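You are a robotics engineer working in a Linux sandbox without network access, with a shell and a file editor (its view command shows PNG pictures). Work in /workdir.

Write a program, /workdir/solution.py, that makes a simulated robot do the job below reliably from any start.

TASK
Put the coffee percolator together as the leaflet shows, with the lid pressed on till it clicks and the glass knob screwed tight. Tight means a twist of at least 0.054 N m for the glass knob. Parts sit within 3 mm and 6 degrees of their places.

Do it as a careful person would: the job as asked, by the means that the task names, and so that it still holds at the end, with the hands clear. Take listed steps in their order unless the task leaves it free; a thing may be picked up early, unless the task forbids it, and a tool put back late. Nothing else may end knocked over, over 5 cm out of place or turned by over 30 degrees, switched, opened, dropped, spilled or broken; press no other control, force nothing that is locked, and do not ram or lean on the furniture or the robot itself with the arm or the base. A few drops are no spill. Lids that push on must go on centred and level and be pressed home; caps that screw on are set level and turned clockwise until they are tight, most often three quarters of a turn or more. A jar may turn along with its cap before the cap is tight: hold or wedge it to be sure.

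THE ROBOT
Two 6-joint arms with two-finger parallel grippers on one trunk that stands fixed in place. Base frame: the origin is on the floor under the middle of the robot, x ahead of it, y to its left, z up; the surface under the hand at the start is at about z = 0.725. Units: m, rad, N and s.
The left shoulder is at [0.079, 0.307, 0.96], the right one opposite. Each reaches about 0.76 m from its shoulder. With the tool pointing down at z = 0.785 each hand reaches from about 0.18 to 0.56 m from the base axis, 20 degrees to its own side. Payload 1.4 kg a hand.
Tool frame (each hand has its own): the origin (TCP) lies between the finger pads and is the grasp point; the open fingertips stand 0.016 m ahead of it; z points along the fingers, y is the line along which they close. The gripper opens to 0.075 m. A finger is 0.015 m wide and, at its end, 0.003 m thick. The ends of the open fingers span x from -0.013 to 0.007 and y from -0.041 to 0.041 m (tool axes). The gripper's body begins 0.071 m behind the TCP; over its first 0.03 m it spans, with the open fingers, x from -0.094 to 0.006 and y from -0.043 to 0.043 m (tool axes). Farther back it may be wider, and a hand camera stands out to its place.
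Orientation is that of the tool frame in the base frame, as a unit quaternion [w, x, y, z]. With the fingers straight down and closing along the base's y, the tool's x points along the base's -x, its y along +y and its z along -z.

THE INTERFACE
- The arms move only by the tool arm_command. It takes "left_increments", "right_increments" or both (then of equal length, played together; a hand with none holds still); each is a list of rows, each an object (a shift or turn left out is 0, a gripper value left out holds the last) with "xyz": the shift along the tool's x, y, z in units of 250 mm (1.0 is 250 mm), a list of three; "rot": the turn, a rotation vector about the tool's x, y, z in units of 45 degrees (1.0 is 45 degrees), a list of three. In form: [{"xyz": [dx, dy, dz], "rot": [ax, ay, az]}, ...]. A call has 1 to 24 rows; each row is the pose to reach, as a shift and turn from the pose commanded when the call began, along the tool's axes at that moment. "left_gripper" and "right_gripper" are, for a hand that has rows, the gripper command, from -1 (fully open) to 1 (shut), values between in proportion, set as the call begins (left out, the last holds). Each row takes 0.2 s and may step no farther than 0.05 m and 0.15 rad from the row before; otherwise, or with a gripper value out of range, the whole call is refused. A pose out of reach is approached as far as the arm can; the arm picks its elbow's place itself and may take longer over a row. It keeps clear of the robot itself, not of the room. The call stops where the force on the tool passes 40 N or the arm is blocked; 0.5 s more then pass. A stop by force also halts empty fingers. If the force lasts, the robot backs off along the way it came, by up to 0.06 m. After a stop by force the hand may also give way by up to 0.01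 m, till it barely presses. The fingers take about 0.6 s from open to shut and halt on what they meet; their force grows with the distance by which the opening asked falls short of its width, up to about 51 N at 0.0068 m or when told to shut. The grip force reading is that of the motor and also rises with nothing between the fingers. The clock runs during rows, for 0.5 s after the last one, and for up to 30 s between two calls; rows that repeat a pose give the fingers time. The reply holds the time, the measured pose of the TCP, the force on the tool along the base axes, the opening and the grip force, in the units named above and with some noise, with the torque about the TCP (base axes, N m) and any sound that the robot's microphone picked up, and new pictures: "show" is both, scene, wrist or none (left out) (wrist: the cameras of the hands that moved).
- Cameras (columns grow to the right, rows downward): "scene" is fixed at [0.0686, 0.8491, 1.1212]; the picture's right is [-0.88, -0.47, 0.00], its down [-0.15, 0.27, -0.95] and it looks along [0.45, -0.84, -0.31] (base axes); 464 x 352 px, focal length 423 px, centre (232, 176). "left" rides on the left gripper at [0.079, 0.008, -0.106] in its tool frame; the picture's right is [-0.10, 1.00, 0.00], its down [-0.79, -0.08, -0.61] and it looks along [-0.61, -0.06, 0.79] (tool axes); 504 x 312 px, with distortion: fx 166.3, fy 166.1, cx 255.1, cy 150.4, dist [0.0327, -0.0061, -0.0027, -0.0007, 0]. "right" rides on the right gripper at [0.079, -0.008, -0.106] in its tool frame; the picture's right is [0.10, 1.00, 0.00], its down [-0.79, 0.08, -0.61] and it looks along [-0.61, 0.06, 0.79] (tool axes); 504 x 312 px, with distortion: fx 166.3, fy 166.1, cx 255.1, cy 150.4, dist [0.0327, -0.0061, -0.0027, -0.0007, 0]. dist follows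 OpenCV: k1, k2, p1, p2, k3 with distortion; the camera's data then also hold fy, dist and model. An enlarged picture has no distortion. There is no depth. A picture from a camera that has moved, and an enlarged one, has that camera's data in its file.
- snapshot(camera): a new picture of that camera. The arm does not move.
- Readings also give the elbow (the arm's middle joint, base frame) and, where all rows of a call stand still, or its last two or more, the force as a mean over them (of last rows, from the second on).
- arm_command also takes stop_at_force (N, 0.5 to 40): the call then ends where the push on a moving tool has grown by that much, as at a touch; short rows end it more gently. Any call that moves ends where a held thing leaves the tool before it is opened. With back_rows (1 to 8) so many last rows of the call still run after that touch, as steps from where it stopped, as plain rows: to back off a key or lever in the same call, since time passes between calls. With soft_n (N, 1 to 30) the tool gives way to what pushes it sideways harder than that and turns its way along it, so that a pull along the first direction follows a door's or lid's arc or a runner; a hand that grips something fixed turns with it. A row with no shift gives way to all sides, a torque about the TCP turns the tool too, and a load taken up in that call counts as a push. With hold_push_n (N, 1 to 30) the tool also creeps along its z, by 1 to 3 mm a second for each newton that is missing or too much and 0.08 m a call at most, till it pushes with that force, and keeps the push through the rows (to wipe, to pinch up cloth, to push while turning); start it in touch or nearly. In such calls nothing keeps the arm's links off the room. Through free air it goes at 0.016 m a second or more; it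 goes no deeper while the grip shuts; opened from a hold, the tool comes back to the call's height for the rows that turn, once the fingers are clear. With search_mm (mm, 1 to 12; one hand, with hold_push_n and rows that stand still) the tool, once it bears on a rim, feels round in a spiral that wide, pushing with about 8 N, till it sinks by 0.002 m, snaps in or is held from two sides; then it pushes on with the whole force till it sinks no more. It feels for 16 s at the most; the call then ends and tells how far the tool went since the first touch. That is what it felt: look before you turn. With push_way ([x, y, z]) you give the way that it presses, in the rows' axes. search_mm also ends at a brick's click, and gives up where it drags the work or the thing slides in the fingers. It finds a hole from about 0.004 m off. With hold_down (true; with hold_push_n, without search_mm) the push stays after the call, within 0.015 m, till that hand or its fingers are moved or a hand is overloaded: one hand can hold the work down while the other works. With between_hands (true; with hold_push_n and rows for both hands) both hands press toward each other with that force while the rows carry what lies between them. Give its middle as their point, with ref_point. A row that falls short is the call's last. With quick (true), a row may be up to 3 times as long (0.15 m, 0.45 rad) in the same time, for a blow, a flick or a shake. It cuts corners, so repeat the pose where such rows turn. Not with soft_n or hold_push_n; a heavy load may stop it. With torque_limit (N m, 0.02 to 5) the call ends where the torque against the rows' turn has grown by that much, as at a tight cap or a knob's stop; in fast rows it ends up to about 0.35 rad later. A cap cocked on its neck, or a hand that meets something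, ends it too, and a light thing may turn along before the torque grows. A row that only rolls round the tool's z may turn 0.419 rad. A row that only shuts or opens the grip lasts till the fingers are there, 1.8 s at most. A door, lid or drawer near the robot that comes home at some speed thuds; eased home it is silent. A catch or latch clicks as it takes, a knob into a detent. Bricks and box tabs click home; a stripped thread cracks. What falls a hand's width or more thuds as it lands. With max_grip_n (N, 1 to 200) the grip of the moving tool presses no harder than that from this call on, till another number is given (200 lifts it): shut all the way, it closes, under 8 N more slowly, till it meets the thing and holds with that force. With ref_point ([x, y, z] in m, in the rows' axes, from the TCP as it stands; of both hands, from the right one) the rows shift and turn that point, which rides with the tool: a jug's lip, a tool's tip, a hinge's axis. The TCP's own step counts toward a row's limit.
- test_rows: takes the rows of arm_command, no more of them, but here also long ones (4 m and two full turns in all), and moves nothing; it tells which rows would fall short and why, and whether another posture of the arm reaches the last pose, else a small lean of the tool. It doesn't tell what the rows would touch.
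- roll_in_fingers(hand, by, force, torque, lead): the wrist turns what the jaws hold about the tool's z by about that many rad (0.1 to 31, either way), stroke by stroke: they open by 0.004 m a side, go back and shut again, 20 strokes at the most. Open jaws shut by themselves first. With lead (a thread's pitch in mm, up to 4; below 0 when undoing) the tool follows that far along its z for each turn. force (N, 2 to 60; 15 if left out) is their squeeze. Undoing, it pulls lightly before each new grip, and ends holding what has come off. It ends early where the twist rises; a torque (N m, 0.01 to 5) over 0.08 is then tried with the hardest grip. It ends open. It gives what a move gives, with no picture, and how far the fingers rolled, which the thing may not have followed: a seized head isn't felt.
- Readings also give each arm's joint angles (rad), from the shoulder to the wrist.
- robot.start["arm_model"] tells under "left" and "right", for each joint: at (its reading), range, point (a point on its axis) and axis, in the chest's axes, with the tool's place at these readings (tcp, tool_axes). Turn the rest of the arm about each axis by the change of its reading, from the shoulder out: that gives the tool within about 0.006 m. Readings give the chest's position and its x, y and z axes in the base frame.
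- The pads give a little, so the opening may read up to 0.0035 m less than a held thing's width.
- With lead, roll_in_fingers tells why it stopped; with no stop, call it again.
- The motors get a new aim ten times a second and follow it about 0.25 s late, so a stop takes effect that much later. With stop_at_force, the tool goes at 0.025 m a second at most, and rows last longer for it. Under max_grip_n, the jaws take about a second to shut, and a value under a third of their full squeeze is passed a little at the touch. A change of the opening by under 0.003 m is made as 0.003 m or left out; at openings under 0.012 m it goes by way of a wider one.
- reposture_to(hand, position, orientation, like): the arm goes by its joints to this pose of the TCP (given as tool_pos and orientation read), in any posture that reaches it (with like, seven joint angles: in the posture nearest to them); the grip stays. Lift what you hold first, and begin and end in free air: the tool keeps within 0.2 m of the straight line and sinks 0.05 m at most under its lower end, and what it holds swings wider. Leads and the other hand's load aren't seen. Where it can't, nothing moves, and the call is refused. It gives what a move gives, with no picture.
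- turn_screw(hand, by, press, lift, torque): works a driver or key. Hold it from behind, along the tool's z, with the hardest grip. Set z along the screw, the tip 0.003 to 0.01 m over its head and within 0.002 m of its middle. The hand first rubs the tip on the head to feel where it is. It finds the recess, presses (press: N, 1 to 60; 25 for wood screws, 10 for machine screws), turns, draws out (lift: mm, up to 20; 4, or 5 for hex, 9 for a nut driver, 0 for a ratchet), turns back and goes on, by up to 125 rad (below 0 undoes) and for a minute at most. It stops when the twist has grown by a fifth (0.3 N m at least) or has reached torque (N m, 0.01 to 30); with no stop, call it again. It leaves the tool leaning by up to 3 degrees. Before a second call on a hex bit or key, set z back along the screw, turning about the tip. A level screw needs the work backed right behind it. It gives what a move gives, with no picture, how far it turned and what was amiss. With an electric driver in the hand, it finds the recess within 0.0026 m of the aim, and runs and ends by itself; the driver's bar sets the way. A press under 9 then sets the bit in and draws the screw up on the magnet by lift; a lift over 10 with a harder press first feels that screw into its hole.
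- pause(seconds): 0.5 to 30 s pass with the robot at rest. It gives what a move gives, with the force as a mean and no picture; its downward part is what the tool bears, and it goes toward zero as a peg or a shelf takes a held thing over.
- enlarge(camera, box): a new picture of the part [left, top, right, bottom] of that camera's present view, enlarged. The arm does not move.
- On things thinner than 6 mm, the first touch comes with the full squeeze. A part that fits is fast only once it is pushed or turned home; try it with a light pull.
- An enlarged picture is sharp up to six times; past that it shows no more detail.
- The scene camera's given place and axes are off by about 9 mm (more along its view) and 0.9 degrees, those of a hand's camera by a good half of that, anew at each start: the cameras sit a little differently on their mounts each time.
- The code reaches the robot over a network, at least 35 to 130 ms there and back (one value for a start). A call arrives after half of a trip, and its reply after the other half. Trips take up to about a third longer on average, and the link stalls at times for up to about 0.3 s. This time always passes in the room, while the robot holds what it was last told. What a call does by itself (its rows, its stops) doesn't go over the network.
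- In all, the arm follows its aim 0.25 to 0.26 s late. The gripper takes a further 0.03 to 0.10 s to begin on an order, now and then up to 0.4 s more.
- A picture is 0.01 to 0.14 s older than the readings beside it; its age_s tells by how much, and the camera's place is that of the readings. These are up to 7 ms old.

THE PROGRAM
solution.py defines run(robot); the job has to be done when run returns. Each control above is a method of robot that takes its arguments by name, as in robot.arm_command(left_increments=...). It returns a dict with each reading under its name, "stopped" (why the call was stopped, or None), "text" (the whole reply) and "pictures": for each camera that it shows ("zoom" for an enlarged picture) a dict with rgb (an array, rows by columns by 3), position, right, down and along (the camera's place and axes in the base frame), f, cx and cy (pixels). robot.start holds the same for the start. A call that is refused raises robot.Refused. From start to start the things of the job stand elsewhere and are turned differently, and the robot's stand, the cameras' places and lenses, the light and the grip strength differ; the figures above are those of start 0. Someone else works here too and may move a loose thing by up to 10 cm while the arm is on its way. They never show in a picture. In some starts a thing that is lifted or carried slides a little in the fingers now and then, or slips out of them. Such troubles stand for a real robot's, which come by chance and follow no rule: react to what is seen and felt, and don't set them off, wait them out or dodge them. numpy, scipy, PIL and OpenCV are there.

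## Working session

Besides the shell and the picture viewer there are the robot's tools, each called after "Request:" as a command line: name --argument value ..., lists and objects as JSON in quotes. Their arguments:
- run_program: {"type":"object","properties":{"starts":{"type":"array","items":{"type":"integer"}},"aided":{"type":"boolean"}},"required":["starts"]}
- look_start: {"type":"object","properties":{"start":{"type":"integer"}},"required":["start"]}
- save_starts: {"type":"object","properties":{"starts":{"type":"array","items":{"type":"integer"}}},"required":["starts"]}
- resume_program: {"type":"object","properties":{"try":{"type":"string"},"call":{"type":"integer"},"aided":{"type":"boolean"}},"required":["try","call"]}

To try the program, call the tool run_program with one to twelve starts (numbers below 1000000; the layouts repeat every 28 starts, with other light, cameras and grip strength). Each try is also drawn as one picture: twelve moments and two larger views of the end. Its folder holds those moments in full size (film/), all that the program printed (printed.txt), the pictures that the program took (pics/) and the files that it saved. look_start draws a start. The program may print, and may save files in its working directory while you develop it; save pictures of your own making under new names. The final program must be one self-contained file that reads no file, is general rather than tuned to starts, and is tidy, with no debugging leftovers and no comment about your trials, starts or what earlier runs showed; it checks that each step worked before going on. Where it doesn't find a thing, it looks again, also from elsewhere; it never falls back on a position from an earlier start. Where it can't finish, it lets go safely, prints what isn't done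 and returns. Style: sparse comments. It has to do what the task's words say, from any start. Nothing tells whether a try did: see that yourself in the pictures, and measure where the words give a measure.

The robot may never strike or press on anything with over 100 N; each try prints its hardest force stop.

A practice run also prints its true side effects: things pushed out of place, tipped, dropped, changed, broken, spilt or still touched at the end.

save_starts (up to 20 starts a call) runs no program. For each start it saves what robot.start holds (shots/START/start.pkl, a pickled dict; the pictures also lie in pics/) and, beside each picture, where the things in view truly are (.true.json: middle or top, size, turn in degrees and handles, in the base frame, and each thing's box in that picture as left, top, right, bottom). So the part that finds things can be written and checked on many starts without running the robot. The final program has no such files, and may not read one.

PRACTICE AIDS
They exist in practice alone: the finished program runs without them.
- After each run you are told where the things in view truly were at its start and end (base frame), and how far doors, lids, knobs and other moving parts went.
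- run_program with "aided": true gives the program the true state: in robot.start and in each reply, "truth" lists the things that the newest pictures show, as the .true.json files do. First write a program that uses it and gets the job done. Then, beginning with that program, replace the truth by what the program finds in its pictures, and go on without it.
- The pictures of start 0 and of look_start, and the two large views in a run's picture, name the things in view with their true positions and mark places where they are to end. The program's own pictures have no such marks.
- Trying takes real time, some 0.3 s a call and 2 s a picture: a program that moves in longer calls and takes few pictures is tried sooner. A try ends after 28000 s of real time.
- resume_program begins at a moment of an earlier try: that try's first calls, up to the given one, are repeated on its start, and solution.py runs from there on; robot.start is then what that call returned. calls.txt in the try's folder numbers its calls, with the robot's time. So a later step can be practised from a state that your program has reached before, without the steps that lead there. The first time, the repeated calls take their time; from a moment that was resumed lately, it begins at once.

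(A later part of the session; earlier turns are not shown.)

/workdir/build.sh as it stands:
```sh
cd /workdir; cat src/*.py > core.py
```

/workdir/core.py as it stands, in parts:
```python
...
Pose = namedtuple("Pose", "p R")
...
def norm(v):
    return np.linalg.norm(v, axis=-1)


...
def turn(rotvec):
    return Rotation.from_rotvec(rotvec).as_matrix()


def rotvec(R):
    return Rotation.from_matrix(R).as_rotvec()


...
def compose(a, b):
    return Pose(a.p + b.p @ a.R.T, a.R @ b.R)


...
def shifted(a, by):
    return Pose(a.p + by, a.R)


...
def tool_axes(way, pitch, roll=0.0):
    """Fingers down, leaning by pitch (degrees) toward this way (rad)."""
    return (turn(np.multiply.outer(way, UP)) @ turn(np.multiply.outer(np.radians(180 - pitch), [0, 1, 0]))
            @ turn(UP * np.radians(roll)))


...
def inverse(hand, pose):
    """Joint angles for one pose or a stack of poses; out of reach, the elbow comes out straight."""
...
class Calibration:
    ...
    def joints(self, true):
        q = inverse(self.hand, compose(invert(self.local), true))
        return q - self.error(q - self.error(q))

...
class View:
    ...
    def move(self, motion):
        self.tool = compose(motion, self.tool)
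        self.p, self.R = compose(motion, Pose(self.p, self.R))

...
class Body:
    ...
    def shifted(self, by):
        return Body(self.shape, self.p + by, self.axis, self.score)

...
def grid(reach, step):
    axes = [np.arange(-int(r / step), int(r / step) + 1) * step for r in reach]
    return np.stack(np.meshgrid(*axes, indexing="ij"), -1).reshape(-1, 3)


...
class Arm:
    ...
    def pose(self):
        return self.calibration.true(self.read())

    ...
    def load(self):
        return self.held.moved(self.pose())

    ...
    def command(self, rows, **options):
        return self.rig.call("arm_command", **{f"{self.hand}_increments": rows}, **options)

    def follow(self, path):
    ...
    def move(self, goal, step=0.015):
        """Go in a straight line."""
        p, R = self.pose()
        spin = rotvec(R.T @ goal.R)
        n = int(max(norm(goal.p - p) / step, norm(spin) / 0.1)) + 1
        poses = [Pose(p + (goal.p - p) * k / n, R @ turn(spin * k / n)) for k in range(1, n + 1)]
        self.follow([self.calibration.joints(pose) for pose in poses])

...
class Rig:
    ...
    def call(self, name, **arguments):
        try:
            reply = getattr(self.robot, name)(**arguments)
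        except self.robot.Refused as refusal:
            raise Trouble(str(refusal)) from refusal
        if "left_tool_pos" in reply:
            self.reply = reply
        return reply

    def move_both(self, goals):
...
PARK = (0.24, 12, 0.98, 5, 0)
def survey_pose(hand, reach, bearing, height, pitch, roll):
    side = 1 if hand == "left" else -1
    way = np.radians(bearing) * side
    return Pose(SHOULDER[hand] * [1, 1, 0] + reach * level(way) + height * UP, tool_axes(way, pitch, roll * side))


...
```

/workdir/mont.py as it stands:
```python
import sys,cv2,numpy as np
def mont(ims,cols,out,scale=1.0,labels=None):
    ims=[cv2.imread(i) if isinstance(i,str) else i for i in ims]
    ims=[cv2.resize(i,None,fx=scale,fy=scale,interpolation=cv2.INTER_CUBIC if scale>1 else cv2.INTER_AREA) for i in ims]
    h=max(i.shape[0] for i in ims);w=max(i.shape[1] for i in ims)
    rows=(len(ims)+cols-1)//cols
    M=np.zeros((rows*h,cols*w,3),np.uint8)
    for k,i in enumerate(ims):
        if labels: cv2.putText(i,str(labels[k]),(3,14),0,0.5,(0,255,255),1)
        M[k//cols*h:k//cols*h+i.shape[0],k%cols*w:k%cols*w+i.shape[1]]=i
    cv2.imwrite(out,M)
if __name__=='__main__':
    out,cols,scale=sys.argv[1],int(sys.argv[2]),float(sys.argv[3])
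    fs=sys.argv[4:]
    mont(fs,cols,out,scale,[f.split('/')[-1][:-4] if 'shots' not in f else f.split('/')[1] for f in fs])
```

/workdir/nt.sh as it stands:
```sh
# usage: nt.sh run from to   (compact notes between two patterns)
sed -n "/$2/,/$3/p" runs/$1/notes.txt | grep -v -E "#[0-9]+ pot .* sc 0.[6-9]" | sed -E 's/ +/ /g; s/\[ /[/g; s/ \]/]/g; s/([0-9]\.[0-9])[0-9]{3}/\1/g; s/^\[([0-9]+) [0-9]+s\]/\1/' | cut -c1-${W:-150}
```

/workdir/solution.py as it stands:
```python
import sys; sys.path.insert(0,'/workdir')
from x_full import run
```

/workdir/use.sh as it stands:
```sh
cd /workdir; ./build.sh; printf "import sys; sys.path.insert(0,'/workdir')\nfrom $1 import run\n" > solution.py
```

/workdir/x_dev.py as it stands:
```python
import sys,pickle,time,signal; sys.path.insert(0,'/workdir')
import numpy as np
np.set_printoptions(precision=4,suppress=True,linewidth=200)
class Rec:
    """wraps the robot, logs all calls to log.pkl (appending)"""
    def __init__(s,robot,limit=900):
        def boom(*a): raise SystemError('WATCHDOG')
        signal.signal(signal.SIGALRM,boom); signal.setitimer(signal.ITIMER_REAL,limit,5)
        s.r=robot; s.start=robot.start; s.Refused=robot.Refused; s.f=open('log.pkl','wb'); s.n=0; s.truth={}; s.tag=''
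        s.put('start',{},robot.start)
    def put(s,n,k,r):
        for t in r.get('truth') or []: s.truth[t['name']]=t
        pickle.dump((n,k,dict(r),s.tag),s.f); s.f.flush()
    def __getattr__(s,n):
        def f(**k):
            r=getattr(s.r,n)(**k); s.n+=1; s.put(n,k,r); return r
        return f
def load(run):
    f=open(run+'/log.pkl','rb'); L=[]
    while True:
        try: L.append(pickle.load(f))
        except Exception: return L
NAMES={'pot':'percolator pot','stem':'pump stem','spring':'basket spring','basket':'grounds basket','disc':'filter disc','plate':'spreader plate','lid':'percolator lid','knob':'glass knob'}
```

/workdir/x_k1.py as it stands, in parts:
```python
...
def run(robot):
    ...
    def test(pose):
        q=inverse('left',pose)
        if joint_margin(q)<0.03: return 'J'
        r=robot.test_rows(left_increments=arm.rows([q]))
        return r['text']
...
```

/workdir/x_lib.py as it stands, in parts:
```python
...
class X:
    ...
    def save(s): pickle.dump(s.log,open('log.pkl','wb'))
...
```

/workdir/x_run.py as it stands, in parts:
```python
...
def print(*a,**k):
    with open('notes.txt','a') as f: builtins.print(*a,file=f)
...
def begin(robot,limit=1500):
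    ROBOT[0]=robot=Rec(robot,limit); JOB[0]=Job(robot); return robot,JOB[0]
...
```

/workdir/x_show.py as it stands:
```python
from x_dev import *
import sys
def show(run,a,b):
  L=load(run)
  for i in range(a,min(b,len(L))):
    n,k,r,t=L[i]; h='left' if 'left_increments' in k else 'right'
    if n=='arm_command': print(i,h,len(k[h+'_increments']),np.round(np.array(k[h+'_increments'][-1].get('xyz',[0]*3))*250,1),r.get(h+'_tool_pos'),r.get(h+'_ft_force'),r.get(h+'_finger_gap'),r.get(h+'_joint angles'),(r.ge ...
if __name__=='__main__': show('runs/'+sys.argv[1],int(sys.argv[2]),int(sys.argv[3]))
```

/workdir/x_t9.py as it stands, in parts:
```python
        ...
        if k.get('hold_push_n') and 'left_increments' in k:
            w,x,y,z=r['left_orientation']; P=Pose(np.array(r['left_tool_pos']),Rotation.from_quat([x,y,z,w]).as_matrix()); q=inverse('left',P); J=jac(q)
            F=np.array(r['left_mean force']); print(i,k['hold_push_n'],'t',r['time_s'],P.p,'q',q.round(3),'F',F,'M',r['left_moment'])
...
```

View /workdir/v/a.jpg

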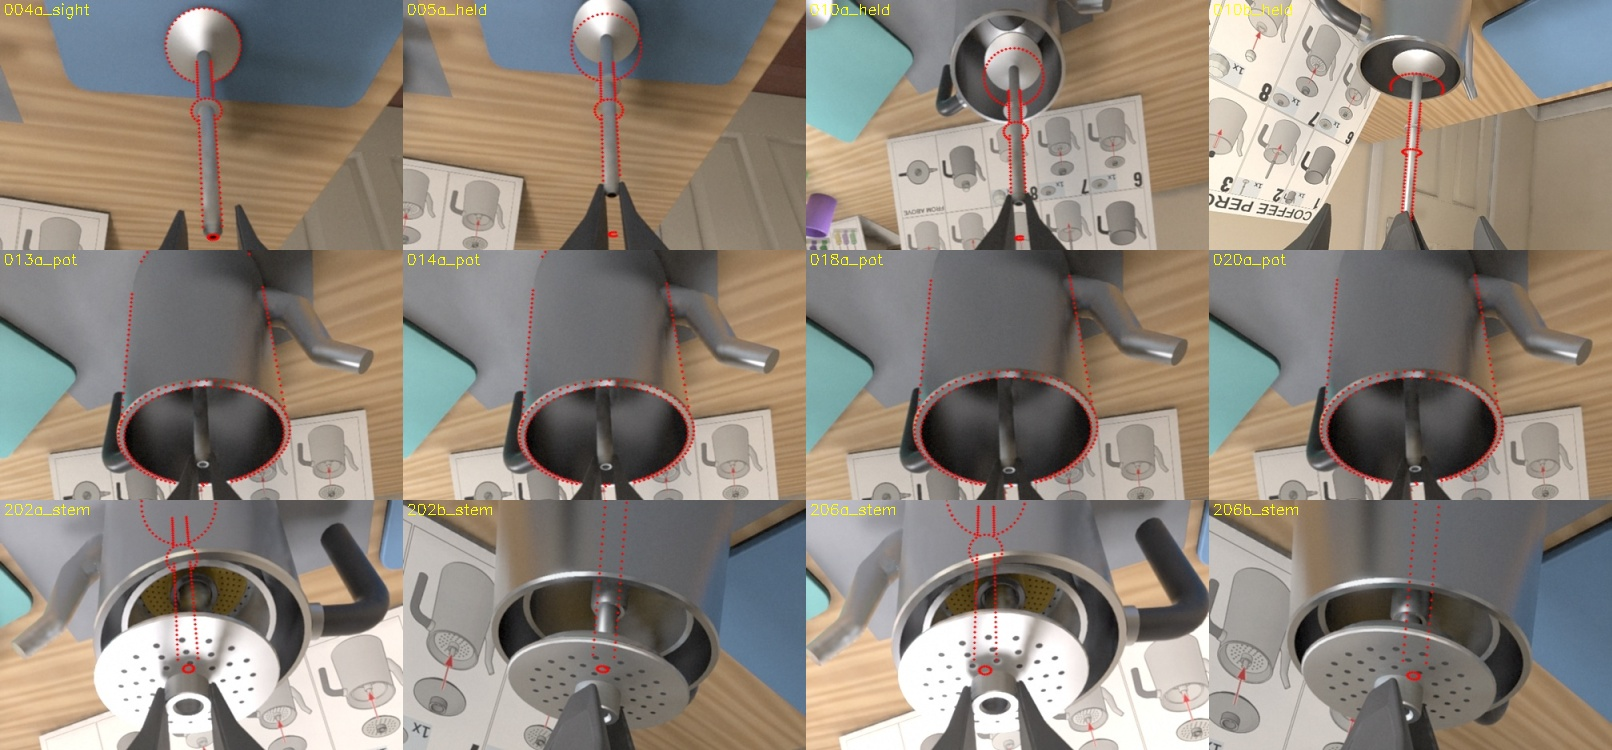

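```bash
cd /workdir; python3 x_show.py 019_start2 48 56 | cut -c1-110; grep -h -B6 "spring missed" runs/019_start{9,7}/notes.txt | sed -E 's/ +/ /g' | cut -c1-110;  grep -h  "gripped" runs/019_start{9,7,5}/notes.txt | sed -E 's/ +/ /g' | cut -c1-70 | awk '{printf "%s %s | ",$1,$4}'; grep -h " held " runs/019_start{9,7,5,2}/notes.txt runs/017*/notes.txt| awk '$8<0.58' | sed -E 's/ +/ /g' | cut -c1-100 | head -20
```

```text
48 left 5 [ 3.1  0.2 16. ] [0.5034, 0.4151, 0.8568] [-6.3, -1.2, 0.7] 0.0228 [-0.25, 0.609, 0.0, 1.525, 0.628,
49 left 1 [-0.4  0.4 -0.4] [0.5031, 0.4161, 0.8568] [0.5, -0.1, 0.5] 0.0228 [-0.251, 0.607, 0.0, 1.525, 0.628,
50 left 1 [-0.4 -0.6 -0.4] [0.5039, 0.4158, 0.8574] [1.3, 1.6, 0.0] 0.0228 [-0.25, 0.609, 0.0, 1.524, 0.628, 1
51 left 6 [0 0 0] [0.5039, 0.416, 0.8574] [1.2, -0.8, 0.9] 0.0077 [-0.253, 0.609, 0.0, 1.524, 0.628, 1.592, 0.
52 left 5 [ -7.9  -0.1 -39.1] [0.4972, 0.4129, 0.8952] [-3.1, 0.6, -1.8] 0.0076 [-0.248, 0.553, 0.0, 1.454, 0.
54 left 21 [ -13.4 -208.7 -101.7] [0.5345, 0.2062, 0.996] [-0.5, 0.1, -0.2] 0.0076 [0.192, 0.74, 0.0, 0.745, 1
[97 244s] #27 examine left spring sc 0.74 d [12.3 6.8 1.7] da 1.6 tilt 1.6 [0.74 0.55]
[100 249s] #28 examine left spring sc 0.74 d [11.7 5.4 1.9] da 1.2 tilt 1.2 [0.74 0.62]
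[100 249s] plan left 0 20 None
[104 254s] #29 sight left spring sc 0.78 d [-2. 0.6 2. ] da 0.4 tilt 0.4
[106 256s] #30 sight left spring sc 0.86 d [-1.4 0.5 1.7] da 1.5 tilt 1.5
[111 262s] gripped 0.0 [-0.44 0.8989 1.5011]
[111 262s] TROUBLE the grip on the spring missed
--
[90 228s] #21 examine left spring sc 0.70 d [11.4 6.4 -1. ] da 7.1 tilt 7.1 [0.7 0.7]
[93 232s] #22 examine left spring sc 0.74 d [8.2 6.7 5. ] da 4.3 tilt 4.3 [0.74 0.74]
[93 233s] plan left 0 20 None
[97 238s] #23 sight left spring sc 0.88 d [-4.1 -0.1 2.2] da 1.7 tilt 1.7
[100 241s] #24 sight left spring sc 0.89 d [-0.8 0. 0.6] da 0.5 tilt 0.5
[105 248s] gripped 0.0 [-0.5391 -0.2235 0.0479]
[105 248s] TROUBLE the grip on the spring missed
--
[141 321s] #26 examine left spring sc 0.75 d [ 9. 4.1 -2.2] da 2.0 tilt 2.0 [0.75 0.71]
[144 327s] #27 examine left spring sc 0.74 d [ 7.8 4.4 -1. ] da 1.8 tilt 1.8 [0.74 0.69]
[144 327s] plan left 0 20 None
[147 332s] #28 sight left spring sc 0.85 d [-4.8 1.3 4.6] da 1.9 tilt 1.9
[150 334s] #29 sight left spring sc 0.90 d [ 0.1 -0.3 -1.2] da 0.4 tilt 0.4
[155 340s] gripped 0.0 [-1.223 0.0115 1.4691]
[155 340s] TROUBLE the grip on the spring missed
[52 0.0078 | [111 0.0 | [158 0.0136 | [216 0.0139 | [270 0.0228 | [330 0.0234 | [383 0.0175 | [57 0.0076 | [105 0.0 | [155 0.0 | [211 0.0137 | [264 0.0137 | [331 0.0232 | [376 0.0179 | [446 0.0312 | [470 0.03 | [518 0.03 | [55 0.0076 | [111 0.0141 | [163 0.0139 | [217 0.0236 | [264 0.0169 | [225 509s] #77 held left basket sc 0.56 d [ 1.1 -0.3 -0.8] da 0.3 tilt 0.2
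[229 521s] #81 held left basket sc 0.56 d [ 0.4 0.3 -0.5] da 0.6 tilt 0.6
[232 529s] #85 held left basket sc 0.55 d [-0.3 -0.5 -0. ] da 0.7 tilt 0.9
[333 723s] #116 held left disc sc 0.56 d [ 1.5 -0. 1. ] da 0.2 tilt 15.7
[520 1086s] #223 held left knob sc 0.54 d [ 0.2 0.5 -0.3] da 0.4 tilt 0.2
[527 1100s] #228 held left knob sc 0.53 d [ 1.3 0.6 -0. ] da 0.3 tilt 0.1
[531 1105s] #231 held left knob sc 0.55 d [0.6 0.6 0.2] da 0.2 tilt 0.2
[53 158s] #5 held left stem sc 0.39 d [ 0.1 0.9 -0.1] da 0.5 tilt 0.9
[60 181s] #10 held left stem sc 0.48 d [ 0.5 -0.5 -0. ] da 0.3 tilt 0.6
[86 236s] #21 held left stem sc 0.45 d [28. -2.5 8.1] da 39.4 tilt 41.6
[386 764s] #211 held right knob sc 0.56 d [-0.3 -0.2 0.5] da 0.4 tilt 90.5
[58 175s] #8 held left stem sc 0.54 d [ 1.8 -0.7 -4.5] da 0.9 tilt 1.1
```

```bash
cd /workdir; python3 x_show.py 019_start7 98 108 | cut -c1-110; python3 x_show.py 019_start7 204 214 | cut -c1-110; grep -B4 -A2 "gripped 0.0137" runs/019_start7/notes.txt | head -8 | sed -E 's/ +/ /g'; ls runs/019_start7/ov | sed -n 24,42p | tr '\n' ' '; python3 mont.py v/a.jpg 4 0.8 runs/019_start7/ov/02[1-4]a*.jpg runs/019_start7/ov/02[89]a*.jpg runs/019_start7/ov/03[3-6]a*.jpg runs/019_start7/ov/040[ab]*.jpg
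```

```text
98 left 2 [ 9.8 -0.7 25.5] [0.353, -0.1041, 0.7872] [0.1, -0.3, 0.3] 0.0293 [0.941, 0.855, 0.0, 1.393, 0.501, 
99 left 1 [ 0.  -0.7  2.3] [0.3525, -0.1042, 0.7852] [-0.3, -0.2, 1.1] 0.0293 [0.942, 0.86, 0.0, 1.395, 0.496,
101 left 4 [ 3.5 -0.5 14.2] [0.3542, -0.107, 0.7705] [-1.0, 2.2, 1.4] 0.0293 [0.942, 0.908, 0.0, 1.367, 0.485,
102 left 1 [ 0.9 -0.5 -0.6] [0.3533, -0.1056, 0.7697] [4.3, -3.8, -2.2] 0.0293 [0.942, 0.899, 0.0, 1.388, 0.46
103 left 1 [-1.  -0.4 -0.7] [0.3536, -0.1069, 0.7703] [0.8, -1.6, -0.9] 0.0293 [0.941, 0.897, 0.0, 1.389, 0.46
104 left 1 [ 0.4 -0.  -0.7] [0.3527, -0.1072, 0.7704] [0.6, 0.7, -1.4] 0.0293 [0.944, 0.897, 0.0, 1.389, 0.466
105 left 6 [0 0 0] [0.3527, -0.1066, 0.7708] [0.6, 1.2, -0.7] 0.0 [0.944, 0.895, 0.0, 1.388, 0.469, 1.539, -0.
106 left 6 [0 0 0] [0.3532, -0.1081, 0.7723] [-0.8, 1.9, 0.6] 0.0099 [0.944, 0.897, 0.0, 1.381, 0.475, 1.541, 
107 left 5 [ -8.3   1.1 -37.9] [0.3512, -0.1012, 0.8078] [1.1, -2.3, -1.1] 0.0099 [0.939, 0.813, 0.0, 1.384, 0
205 left 2 [11.   0.6 25.3] [0.3594, -0.1089, 0.7813] [2.0, -2.7, -0.8] 0.0289 [0.937, 0.897, 0.0, 1.344, 0.51
207 left 4 [ 4.8 -0.8 15. ] [0.3592, -0.1091, 0.7648] [0.8, 0.6, 1.1] 0.0289 [0.935, 0.927, 0.0, 1.356, 0.468,
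208 left 1 [-1.4 -0.4 -0.3] [0.3612, -0.111, 0.7647] [-0.8, 1.7, 0.6] 0.0289 [0.934, 0.941, 0.0, 1.328, 0.487,
209 left 1 [ 1.  -1.1 -1.4] [0.3581, -0.1088, 0.7636] [2.8, -4.4, -1.8] 0.0289 [0.939, 0.929, 0.0, 1.356, 0.46
210 left 1 [-2.6  0.4 -1.1] [0.361, -0.1123, 0.7688] [-2.2, 4.0, 1.5] 0.0289 [0.939, 0.934, 0.0, 1.326, 0.49, 
211 left 6 [0 0 0] [0.3607, -0.1123, 0.7685] [1.6, -0.8, 0.9] 0.0137 [0.939, 0.932, 0.0, 1.333, 0.483, 1.545, 
212 left 5 [ -7.1   0.9 -36.9] [0.3568, -0.1047, 0.8028] [0.2, -1.5, -0.7] 0.0137 [0.934, 0.845, 0.0, 1.344, 0
[200 431s] #37 examine left spring sc 0.78 d [10.4 5.6 -0.5] da 2.1 tilt 2.1 [0.78 0.73]
[200 431s] plan left 0 20 None
[204 436s] #38 sight left spring sc 0.79 d [-3.5 1.5 3.1] da 0.6 tilt 0.6
[206 439s] #39 sight left spring sc 0.86 d [-0.8 -0. 0.5] da 0.9 tilt 0.9
[211 446s] gripped 0.0137 [ 1.1766 -1.9839 2.7542]
[213 450s] #40 held left spring sc 0.85 d [2.5 0.4 0.2] da 1.5 tilt 1.3
[215 458s] #41 pot left pot sc 0.77 d [-0.4 0.7 -2.6] da 0.1 tilt 0.1
--
022a_examine.jpg 023a_sight.jpg 024a_sight.jpg 025_stock.jpg 026a_examine.jpg 027a_examine.jpg 028a_sight.jpg 029a_sight.jpg 030_stock.jpg 031a_pot.jpg 032a_pot.jpg 033a_pot.jpg 034a_pot.jpg 035a_seated.jpg 035b_seated.jpg 036a_examine.jpg 037a_examine.jpg 038a_sight.jpg 039a_sight.jpg 
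```

View /workdir/v/a.jpg

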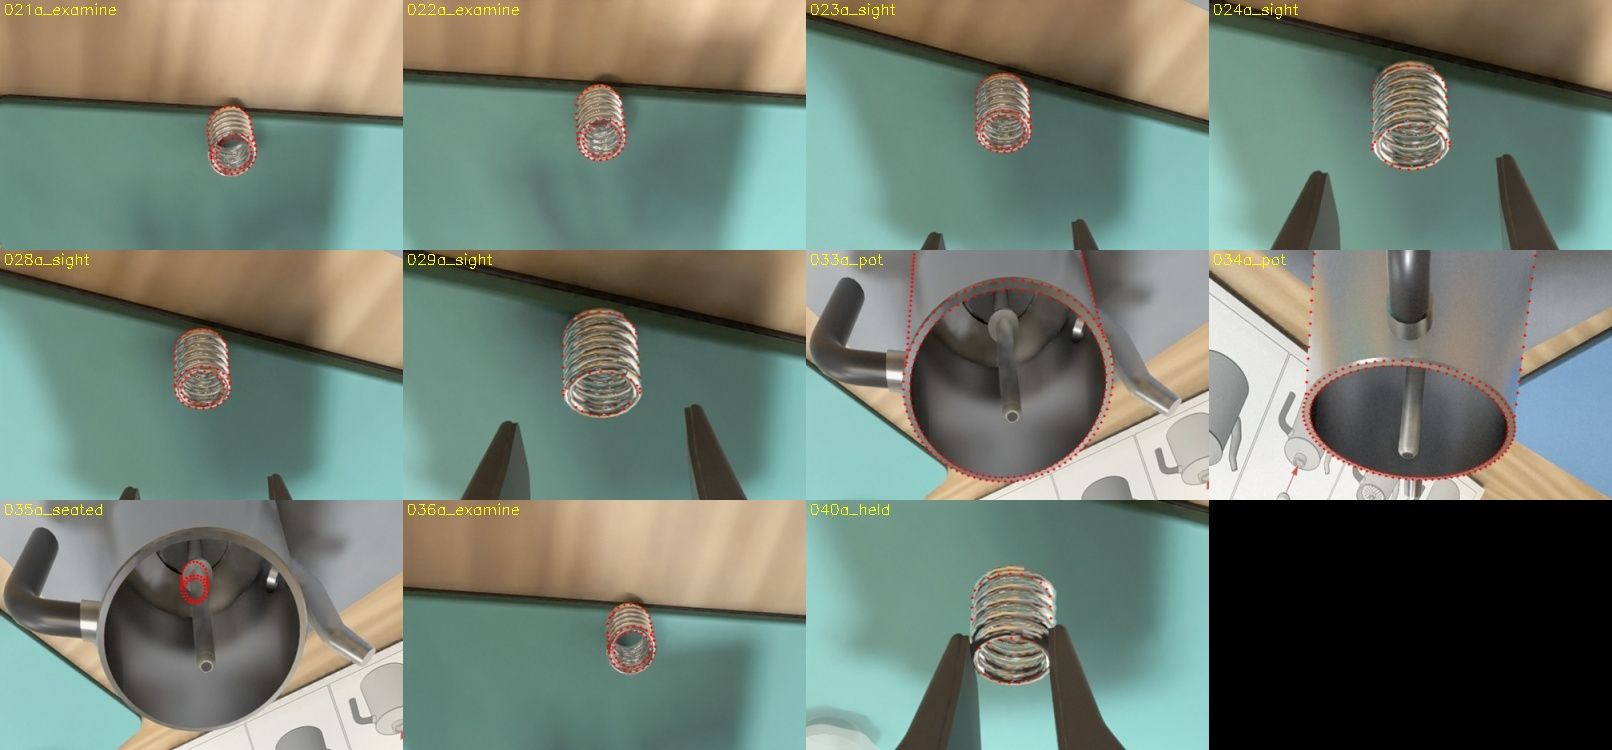

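```bash
cd /workdir; cat > x_s1.py <<'E'
from x_dev import *
from core import *
import glob
rows=[]
def rd(r,h):
    w,x,y,z=r[h+'_orientation']; return Pose(np.array(r[h+'_tool_pos']),Rotation.from_quat([x,y,z,w]).as_matrix())
for run in sorted(glob.glob('runs/019_*'))+sorted(glob.glob('runs/017_*')):
    L=load(run); prev=None; lastdq=np.zeros(6)
    for n,k,r,t in L:
        if 'left_tool_pos' not in r: continue
        if n=='arm_command' and 'left_increments' in k and prev is not None and 'xyz' in k['left_increments'][-1] and not r['stopped']:
            a=rd(prev,'left'); b=rd(r,'left'); row=k['left_increments'][-1]
            g=compose(a,Pose(np.array(row['xyz'])*.25,turn(np.array(row['rot'])*np.pi/4)))
            qa,qb,qg=(inverse('left',p) for p in (a,b,g))
            rows.append(np.r_[len(k['left_increments']),qg-qa,qb-qa,lastdq,(g.p-a.p)*1e3,(b.p-a.p)*1e3,int(run[-1])+100*int(run[7])])
            lastdq=np.where(np.abs(qg-qa)>1e-4,qg-qa,lastdq)
        prev=r
R=np.array(rows); np.save('/tmp/R.npy',R)
import matplotlib; matplotlib.use('Agg'); import matplotlib.pyplot as plt
f,ax=plt.subplots(2,3,figsize=(15,9))
s=norm(R[:,19:22])<9
for j,a in enumerate(ax.ravel()):
    c,m,l=R[s,1+j]*1e3,R[s,7+j]*1e3,R[s,13+j]
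    a.scatter(c,m,c=np.where(c*l>0,'b','r'),s=6); a.plot([-20,20],[-20,20],'k',lw=.5); a.set_xlim(-20,20); a.set_ylim(-25,25); a.grid()
f.tight_layout(); f.savefig('v/a.png',dpi=80)
E
timeout 300 python3 x_s1.py
```

```text
Traceback (most recent call last):
  File "/workdir/x_s1.py", line 19, in <module>
    import matplotlib; matplotlib.use('Agg'); import matplotlib.pyplot as plt
    ^^^^^^^^^^^^^^^^^
ModuleNotFoundError: No module named 'matplotlib'
```

View /workdir/v/a.png

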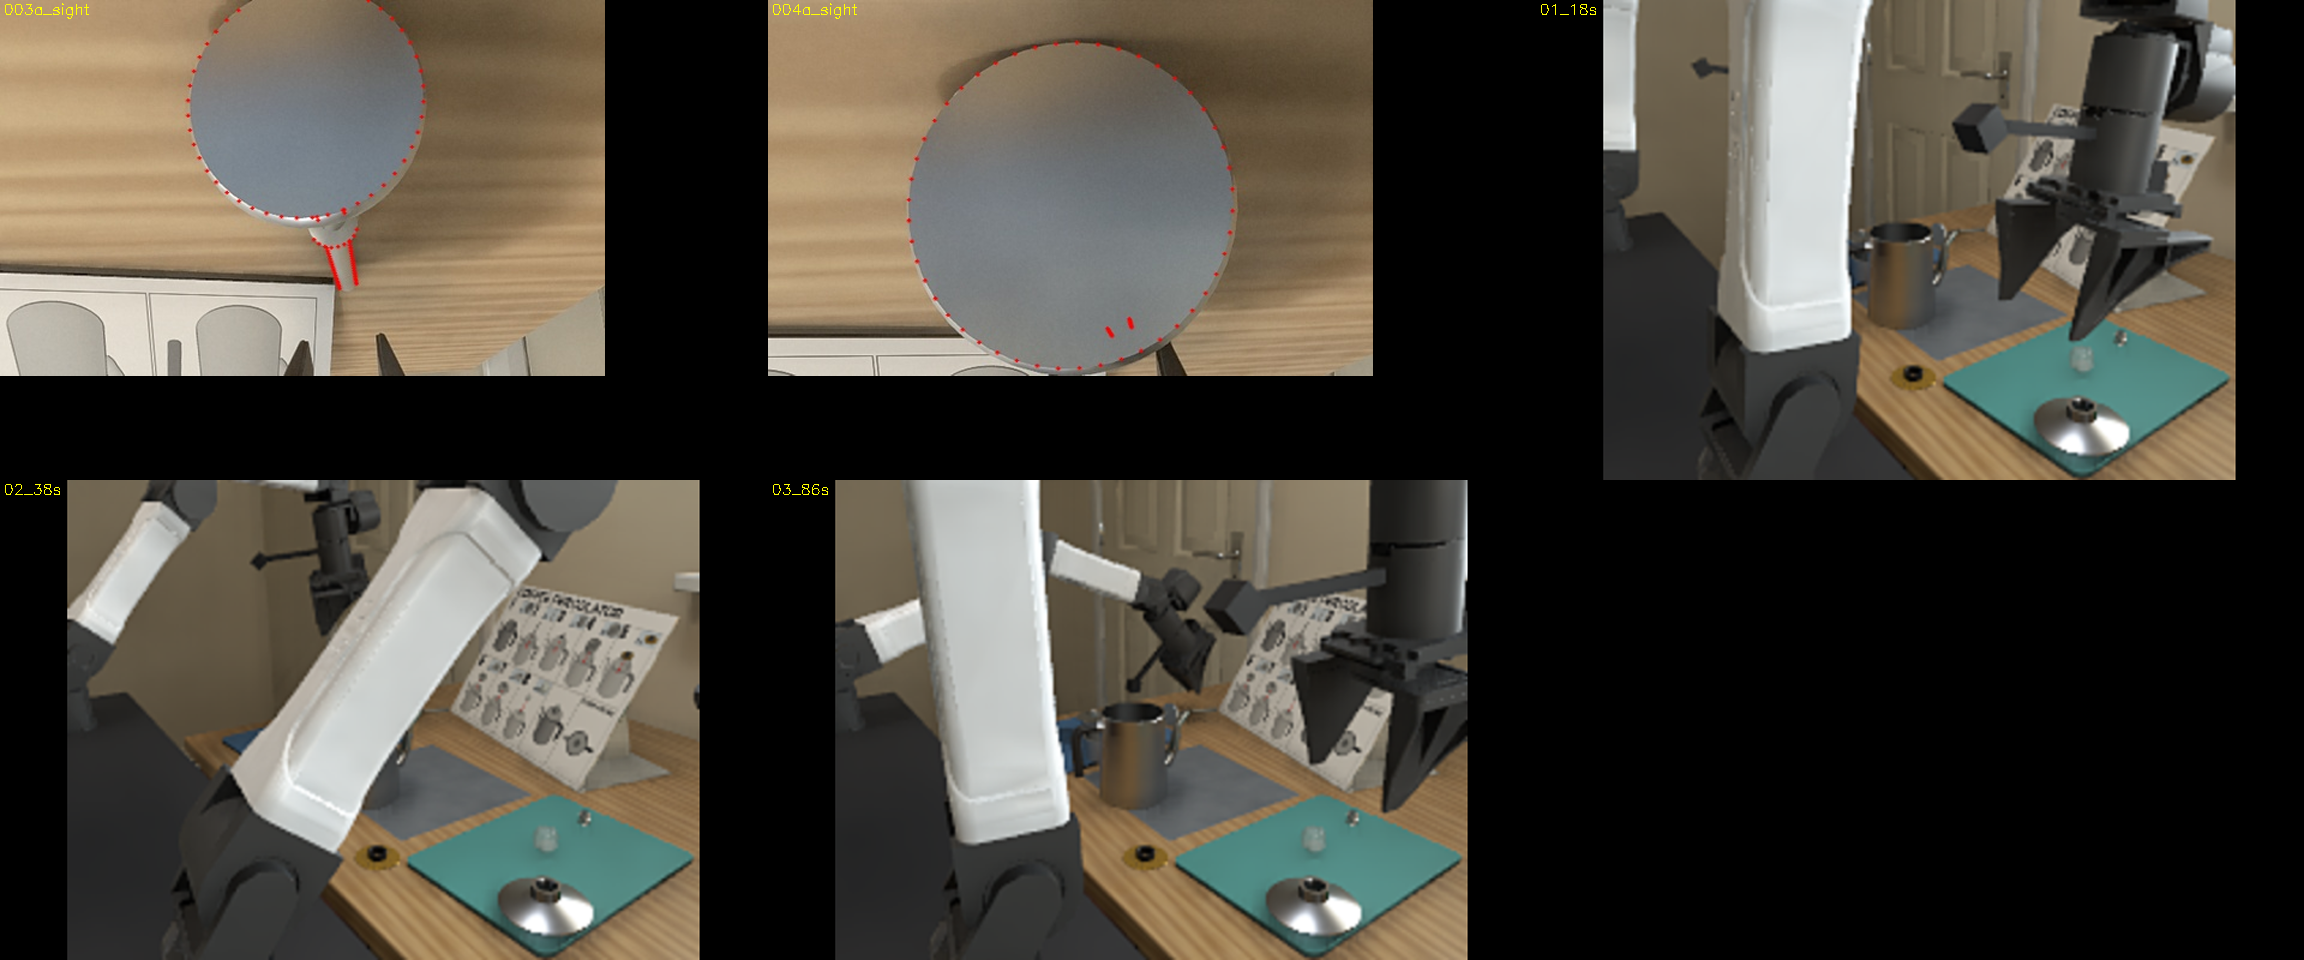

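```bash
cd /workdir; cat > /tmp/a.py <<'E'
import numpy as np,cv2
R=np.load('/tmp/R.npy'); s=np.linalg.norm(R[:,19:22],axis=1)<9
im=np.full((660,990,3),255,np.uint8)
for j in range(6):
    o=np.array([165+330*(j%3),165+330*(j//3)])
    P=lambda x,y:tuple((o+np.clip([x*7,-y*7],-160,160)).astype(int).tolist())
    for v in (-20,-10,0,10,20): cv2.line(im,P(v,-22),P(v,22),(220,)*3); cv2.line(im,P(-22,v),P(22,v),(220,)*3)
    cv2.line(im,P(-20,-20),P(20,20),(0,0,0))
    for c,m,l in zip(R[s,1+j]*1e3,R[s,7+j]*1e3,R[s,13+j]): cv2.circle(im,P(c,m),1,(255,0,0) if c*l>0 else (0,0,255),-1)
cv2.imwrite('v/a.png',im)
for st in sorted(set(R[:,-1])):
    t=s&(R[:,-1]==st); print(st,t.sum(),np.round(np.std((R[t,7:13]-R[t,1:7])*1e3,0),1),np.round(np.std(R[t,22:25]-R[t,19:22],0),2))
E
python3 /tmp/a.py
```

```text
700.0 65 [1.7 4.1 7.5 7.6 4.1 2.2] [0.99 0.86 1.05]
702.0 58 [ 1.8 13.5  7.4 18.1  2.5  2.9] [0.64 0.48 2.78]
705.0 21 [2.  2.5 5.7 4.8 3.1 2.2] [0.65 0.65 0.8 ]
706.0 7 [1.4 1.4 4.1 3.3 3.8 3.5] [0.42 0.54 0.7 ]
709.0 49 [1.6 3.8 6.2 4.8 3.  2.5] [0.72 0.48 0.95]
902.0 14 [2.2 6.1 6.3 5.9 3.1 4.9] [1.65 0.59 1.59]
905.0 92 [1.5 3.3 5.  4.8 2.2 1.9] [0.75 0.59 1.18]
907.0 184 [1.6 4.3 7.6 6.3 2.8 4.1] [0.89 0.74 1.77]
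909.0 108 [1.6 3.9 7.6 6.6 2.6 2.7] [0.78 0.61 1.4 ]
```

View /workdir/v/a.png

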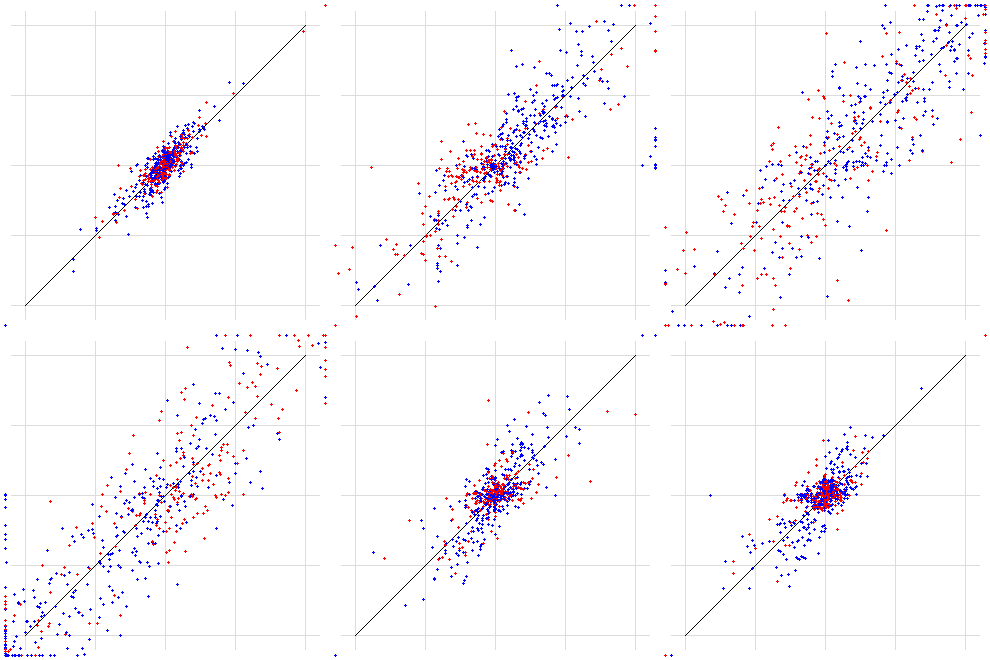

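```bash
cd /workdir; cat > x_k2.py <<'E'
from x_run import *
def run(robot):
    robot,J=begin(robot,900); arm=J.left; rng=np.random.default_rng(0); out={}
    for base in (Pose(np.array([.47,.12,.92]),tool_axes(-.42,20)),Pose(np.array([.36,-.02,.88]),tool_axes(-.82,20))):
        J.rig.move_both({arm:base,J.right:survey_pose('right',*PARK)})
        for t in range(7):
          for pol in ((1,0),(.5,0),(0,0),(1,4),(.5,4),(.25,2)):
            g,hold=pol
            goal=shifted(base,rng.normal(size=3)*.005); arm.move(goal,.004); E=[arm.pose().p-goal.p]
            for k in range(5):
                p=arm.pose(); sub=Pose(p.p+g*(goal.p-p.p),p.R@turn(g*rotvec(p.R.T@goal.R)))
                q=arm.calibration.joints(sub); arm.follow([q]*(1+hold)); E.append(arm.pose().p-goal.p)
            out.setdefault(pol,[]).append(E)
    for pol,E in out.items():
        E=np.array(E)*1e3; builtins.print(pol,'xy',np.sqrt((E[...,:2]**2).sum(-1).mean(0)).round(2),'z',np.sqrt((E[...,2]**2).mean(0)).round(2))
    pickle.dump(out,open('out.pkl','wb'))
E
./use.sh x_k2
```

```text
(no output)
```

Request:
run_program --starts '[7,9]'

```text
start 7: the program ran to its end; ended at 607 s after 506 calls; force stops 0; side effects: none; picture: runs/020_start7/film.png
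truly, at the start (base frame, m): percolator pot middle [0.478, 0.042, 0.792], turned -135.0 degrees; pump stem middle [0.575, 0.22, 0.804], turned -170.0 degrees; basket spring middle [0.362, -0.106, 0.741], turned 74.0 degrees; grounds basket middle [0.411, 0.227, 0.753], turned 42.0 degrees; filter disc middle [0.283, -0.216, 0.738], turned 106.0 degrees; spreader plate middle [0.517, 0.405, 0.742], turned 3.0 degrees; percolator lid middle [0.58, -0.214, 0.749], turned 174.0 degrees; glass knob middle [0.353, -0.219, 0.748], turned -92.0 degrees; blue prep board middle [0.436, 0.307, 0.729], turned -86.0 degrees; teal prep board middle [0.436, -0.206, 0.729], turned -85.0 degrees; yellow beaker middle [0.535, -0.45, 0.769], turned -90.0 degrees
truly, at the end (base frame, m): percolator pot middle [0.478, 0.042, 0.792], turned -135.0 degrees; pump stem middle [0.575, 0.22, 0.804], turned -170.0 degrees; basket spring middle [0.362, -0.106, 0.741], turned 74.0 degrees; grounds basket middle [0.411, 0.227, 0.753], turned 42.0 degrees; filter disc middle [0.283, -0.216, 0.738], turned 106.0 degrees; spreader plate middle [0.517, 0.405, 0.742], turned 3.0 degrees; percolator lid middle [0.58, -0.214, 0.749], turned 174.0 degrees; glass knob middle [0.353, -0.219, 0.748], turned -92.0 degrees; teal prep board middle [0.436, -0.206, 0.729], turned -85.0 degrees; yellow beaker middle [0.535, -0.45, 0.769], turned -90.0 degrees; blue prep board middle [0.436, 0.307, 0.729], turned -86.0 degrees; percolator leaflet middle [0.739, 0.1, 0.858], turned -97.0 degrees; green beaker middle [0.63, -0.405, 0.769], turned -90.0 degrees
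(1, 0) xy [1.21 0.66 0.69 0.86 0.67 0.72] z [1.06 0.64 0.86 0.78 0.77 0.75]
(0.5, 0) xy [1.24 0.71 0.74 0.66 0.74 0.81] z [1.   0.72 0.68 0.65 0.75 0.39]
(0, 0) xy [1.4  1.4  1.41 1.41 1.4  1.42] z [1.15 1.11 1.08 1.08 1.05 1.04]
(1, 4) xy [1.15 0.77 0.88 0.77 0.62 0.71] z [1.15 0.53 0.73 0.62 0.86 0.75]
(0.5, 4) xy [1.07 0.74 0.59 0.75 0.81 0.79] z [0.85 0.88 0.57 0.76 0.52 0.77]
(0.25, 2) xy [1.13 0.73 0.56 0.63 0.77 0.83] z [1.3  0.89 0.79 0.6  0.57 0.65]

start 9: the program ran to its end; ended at 601 s after 506 calls; force stops 0; side effects: none; picture: runs/020_start9/film.png
truly, at the start (base frame, m): percolator pot middle [0.519, 0.12, 0.792], turned 74.0 degrees; pump stem middle [0.429, 0.321, 0.804], turned -116.0 degrees; basket spring middle [0.363, -0.086, 0.741], turned -128.0 degrees; grounds basket middle [0.43, 0.445, 0.753], turned -175.0 degrees; filter disc middle [0.536, -0.252, 0.736], turned -4.0 degrees; spreader plate middle [0.55, 0.402, 0.742], turned -63.0 degrees; percolator lid middle [0.538, -0.135, 0.749], turned -105.0 degrees; glass knob middle [0.299, -0.161, 0.748], turned 85.0 degrees; teal prep board middle [0.412, -0.148, 0.729], turned -82.0 degrees; blue prep board middle [0.462, 0.354, 0.729], turned -91.0 degrees; yellow beaker middle [0.535, -0.4, 0.769], turned -90.0 degrees
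truly, at the end (base frame, m): percolator pot middle [0.519, 0.12, 0.792], turned 74.0 degrees; pump stem middle [0.429, 0.321, 0.804], turned -116.0 degrees; basket spring middle [0.363, -0.086, 0.741], turned -128.0 degrees; grounds basket middle [0.43, 0.445, 0.753], turned -175.0 degrees; filter disc middle [0.536, -0.252, 0.736], turned -4.0 degrees; spreader plate middle [0.55, 0.402, 0.742], turned -63.0 degrees; percolator lid middle [0.538, -0.135, 0.749], turned -105.0 degrees; glass knob middle [0.299, -0.161, 0.748], turned 85.0 degrees; teal prep board middle [0.412, -0.148, 0.729], turned -82.0 degrees; yellow beaker middle [0.535, -0.4, 0.769], turned -90.0 degrees; yellow beaker lid middle [0.525, -0.505, 0.735], turned -90.0 degrees; green beaker middle [0.63, -0.355, 0.769], turned -90.0 degrees; green beaker lid middle [0.525, -0.6, 0.735], turned -90.0 degrees; blue prep board middle [0.462, 0.354, 0.729], turned -91.0 degrees; percolator leaflet middle [0.777, 0.077, 0.858], turned -82.0 degrees
(1, 0) xy [1.09 0.76 0.94 0.85 0.86 0.73] z [1.42 0.68 1.01 0.97 0.69 0.77]
(0.5, 0) xy [1.24 0.7  0.7  0.68 0.79 0.79] z [0.87 0.64 0.53 0.46 0.42 0.46]
(0, 0) xy [1.   1.01 1.02 1.03 1.02 1.02] z [1.11 1.12 1.11 1.11 1.1  1.1 ]
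(1, 4) xy [1.22 0.74 0.87 0.82 0.77 0.77] z [1.19 0.64 0.71 0.77 0.64 0.47]
(0.5, 4) xy [1.21 0.57 0.71 0.67 0.61 0.76] z [0.71 0.86 0.62 0.72 0.52 0.68]
(0.25, 2) xy [0.86 0.82 0.78 0.87 0.77 0.88] z [1.18 1.11 0.58 0.57 0.56 0.69]
```

```bash
cd /workdir; for s in 9 5 7 2; do grep -E "foot|seated|entered|depth" runs/019_start$s/notes.txt | sed -E 's/ +/ /g; s/([0-9]\.[0-9])[0-9]{2,3}/\1/g; s/^\[[0-9]+ [0-9]+s\] (#[0-9]+ )?//' | cut -c1-70 | head -14 | tr '\n' '|'; echo; done; grep -c aim runs/019_start7/notes.txt; W=120 ./nt.sh 019_start2 "===== spring" "zzz" | grep -E "examine|stock|plan" | cut -c1-140 | head -12
```

```text
foot [1.4 0.8 9.4]|seated stem sc 0.67 d [-0.3 0.8 0.3] da 0.5 tilt 0.5|entered 138.2 [-0.3 -0.7] 0.4|foot [ 0.2 -0.7 78.9]|seated spring sc 0.75 d [-0. 0.4 0.2] da 1.0 tilt 1.0|entered 139.1 [0.5 0.2] 0.9|foot [-0.3 -1.2 83.7]|seated basket sc 0.79 d [-0.2 -0.3 0.3] da 0.9 tilt 0.9|entered 138.6 [-0.0 -0.2] 0.4|foot [-0.3 -0.4 85.3]|seated disc sc 0.81 d [-1.3 -1.1 -0. ] da 1.4 tilt 1.4|entered 142.0 [4.9 4.1] 0.2|entered 141.1 [8.3 0.9] 0.7|entered 141.0 [ 0.7 -0.8] 0.3|
foot [-0.7 -0.2 8.7 ]|seated stem sc 0.80 d [-1.4 0.3 0.3] da 0.4 tilt 0.4|entered 140.1 [-0.1 1.1] 0.8|foot [-1.4 2.3 70.4 ]|seated spring sc 0.83 d [-0.5 0.2 -3.4] da 1.4 tilt 1.4|entered 135.8 [0.5 1.1] 0.2|foot [-0.9 0.9 82.4]|seated basket sc 0.81 d [-1.2 0.6 0.4] da 1.1 tilt 1.1|entered 138.0 [-0.0 -0.6] 0.7|foot [-1.1 1.3 86.8]|seated disc sc 0.88 d [-3. -1.1 1.2] da 0.7 tilt 0.7|entered 137.0 [7.3 4.4 ] 0.3|entered 140.6 [5.4 2.7] 1.0|entered 141.0 [ 1.0 -0.6] 0.4|
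foot [-0.2 -0.0 10.2]|seated stem sc 0.74 d [-0.1 1.3 0.4] da 0.4 tilt 0.4|seated spring sc 0.32 d [-0.1 -0.6 -2.4] da 1.9 tilt 1.9|entered 137.6 [-0.5 0.0] 0.2|foot [ 1.1 1.3 67.2]|seated spring sc 0.78 d [0.1 0.9 1.3] da 2.5 tilt 2.5|entered 138.8 [-0.8 -0.1] 0.2|foot [ 0.4 0.7 83.4]|seated basket sc 0.83 d [0.6 1.5 0.3] da 0.6 tilt 0.6|entered 136.7 [0.2 0.3] 0.3|foot [ 1.3 0.3 92.65 ]|seated disc sc 0.82 d [0.6 1.1 1.2] da 0.6 tilt 0.6|entered 139.1 [5.6 0.8] 0.4|entered 140.5 [ 1.5 -1.4] 0.4|
seated stem sc 0.48 d [-0.1 0.9 2.3] da 0.5 tilt 0.5|seated spring sc 0.33 d [-0.1 -0.8 -1. ] da 0.5 tilt 0.5|seated spring sc 0.40 d [-0.1 0.3 8.9] da 1.5 tilt 1.5|
27
130 #28 examine left spring sc 0.34 d [-15.5 -3. -0.9] da 90.4 tilt 90.4 [0.23 0.34]
133 #29 examine left spring sc 0.40 d [-34.4 -19.7 -1.2] da 90.0 tilt 90.0 [0.26 0.4]
164 #30 stock pot [0.313 0.073] stem [0.314 0.073] basket [0.28 0.348] lid [0.422 0.] disc [0.442 -0.154] plate [0.36 0.
168 #31 examine left spring sc 0.42 d [-17.4 -12.9 -0.6] da 89.2 tilt 89.2 [0.21 0.42]
172 #32 examine left spring sc 0.08 d [-35.1 -7.6 -0.8] da 90.0 tilt 90.0 [0.07 0.08]
176 #33 examine left spring sc 0.09 d [-15. -19.4 -0.4] da 89.9 tilt 89.9 [0.08 0.09]
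179 #34 examine left spring sc 0.72 d [-31.8 -28.9 -14.3] da 1.1 tilt 1.1 [0.72 0.51]
209 #35 stock pot [0.335 0.079] stem [0.336 0.079] basket [0.278 0.346] lid [0.422 0.] disc [0.442 -0.154] plate [0.36 0
220 #41 examine left spring sc 0.34 d [-22.6 -3.5 -0.3] da 89.2 tilt 89.2 [0.18 0.34]
224 #42 examine left spring sc 0.35 d [-40.5 -22.1 -0.6] da 89.0 tilt 89.0 [0.2 0.35]
228 #43 examine left spring sc 0.33 d [-23. -7.7 -0.6] da 90.7 tilt 90.7 [0.19 0.33]
231 #44 examine left spring sc 0.55 d [-56.9 -11.4 -0.8] da 90.4 tilt 90.4 [0.35 0.55]
```

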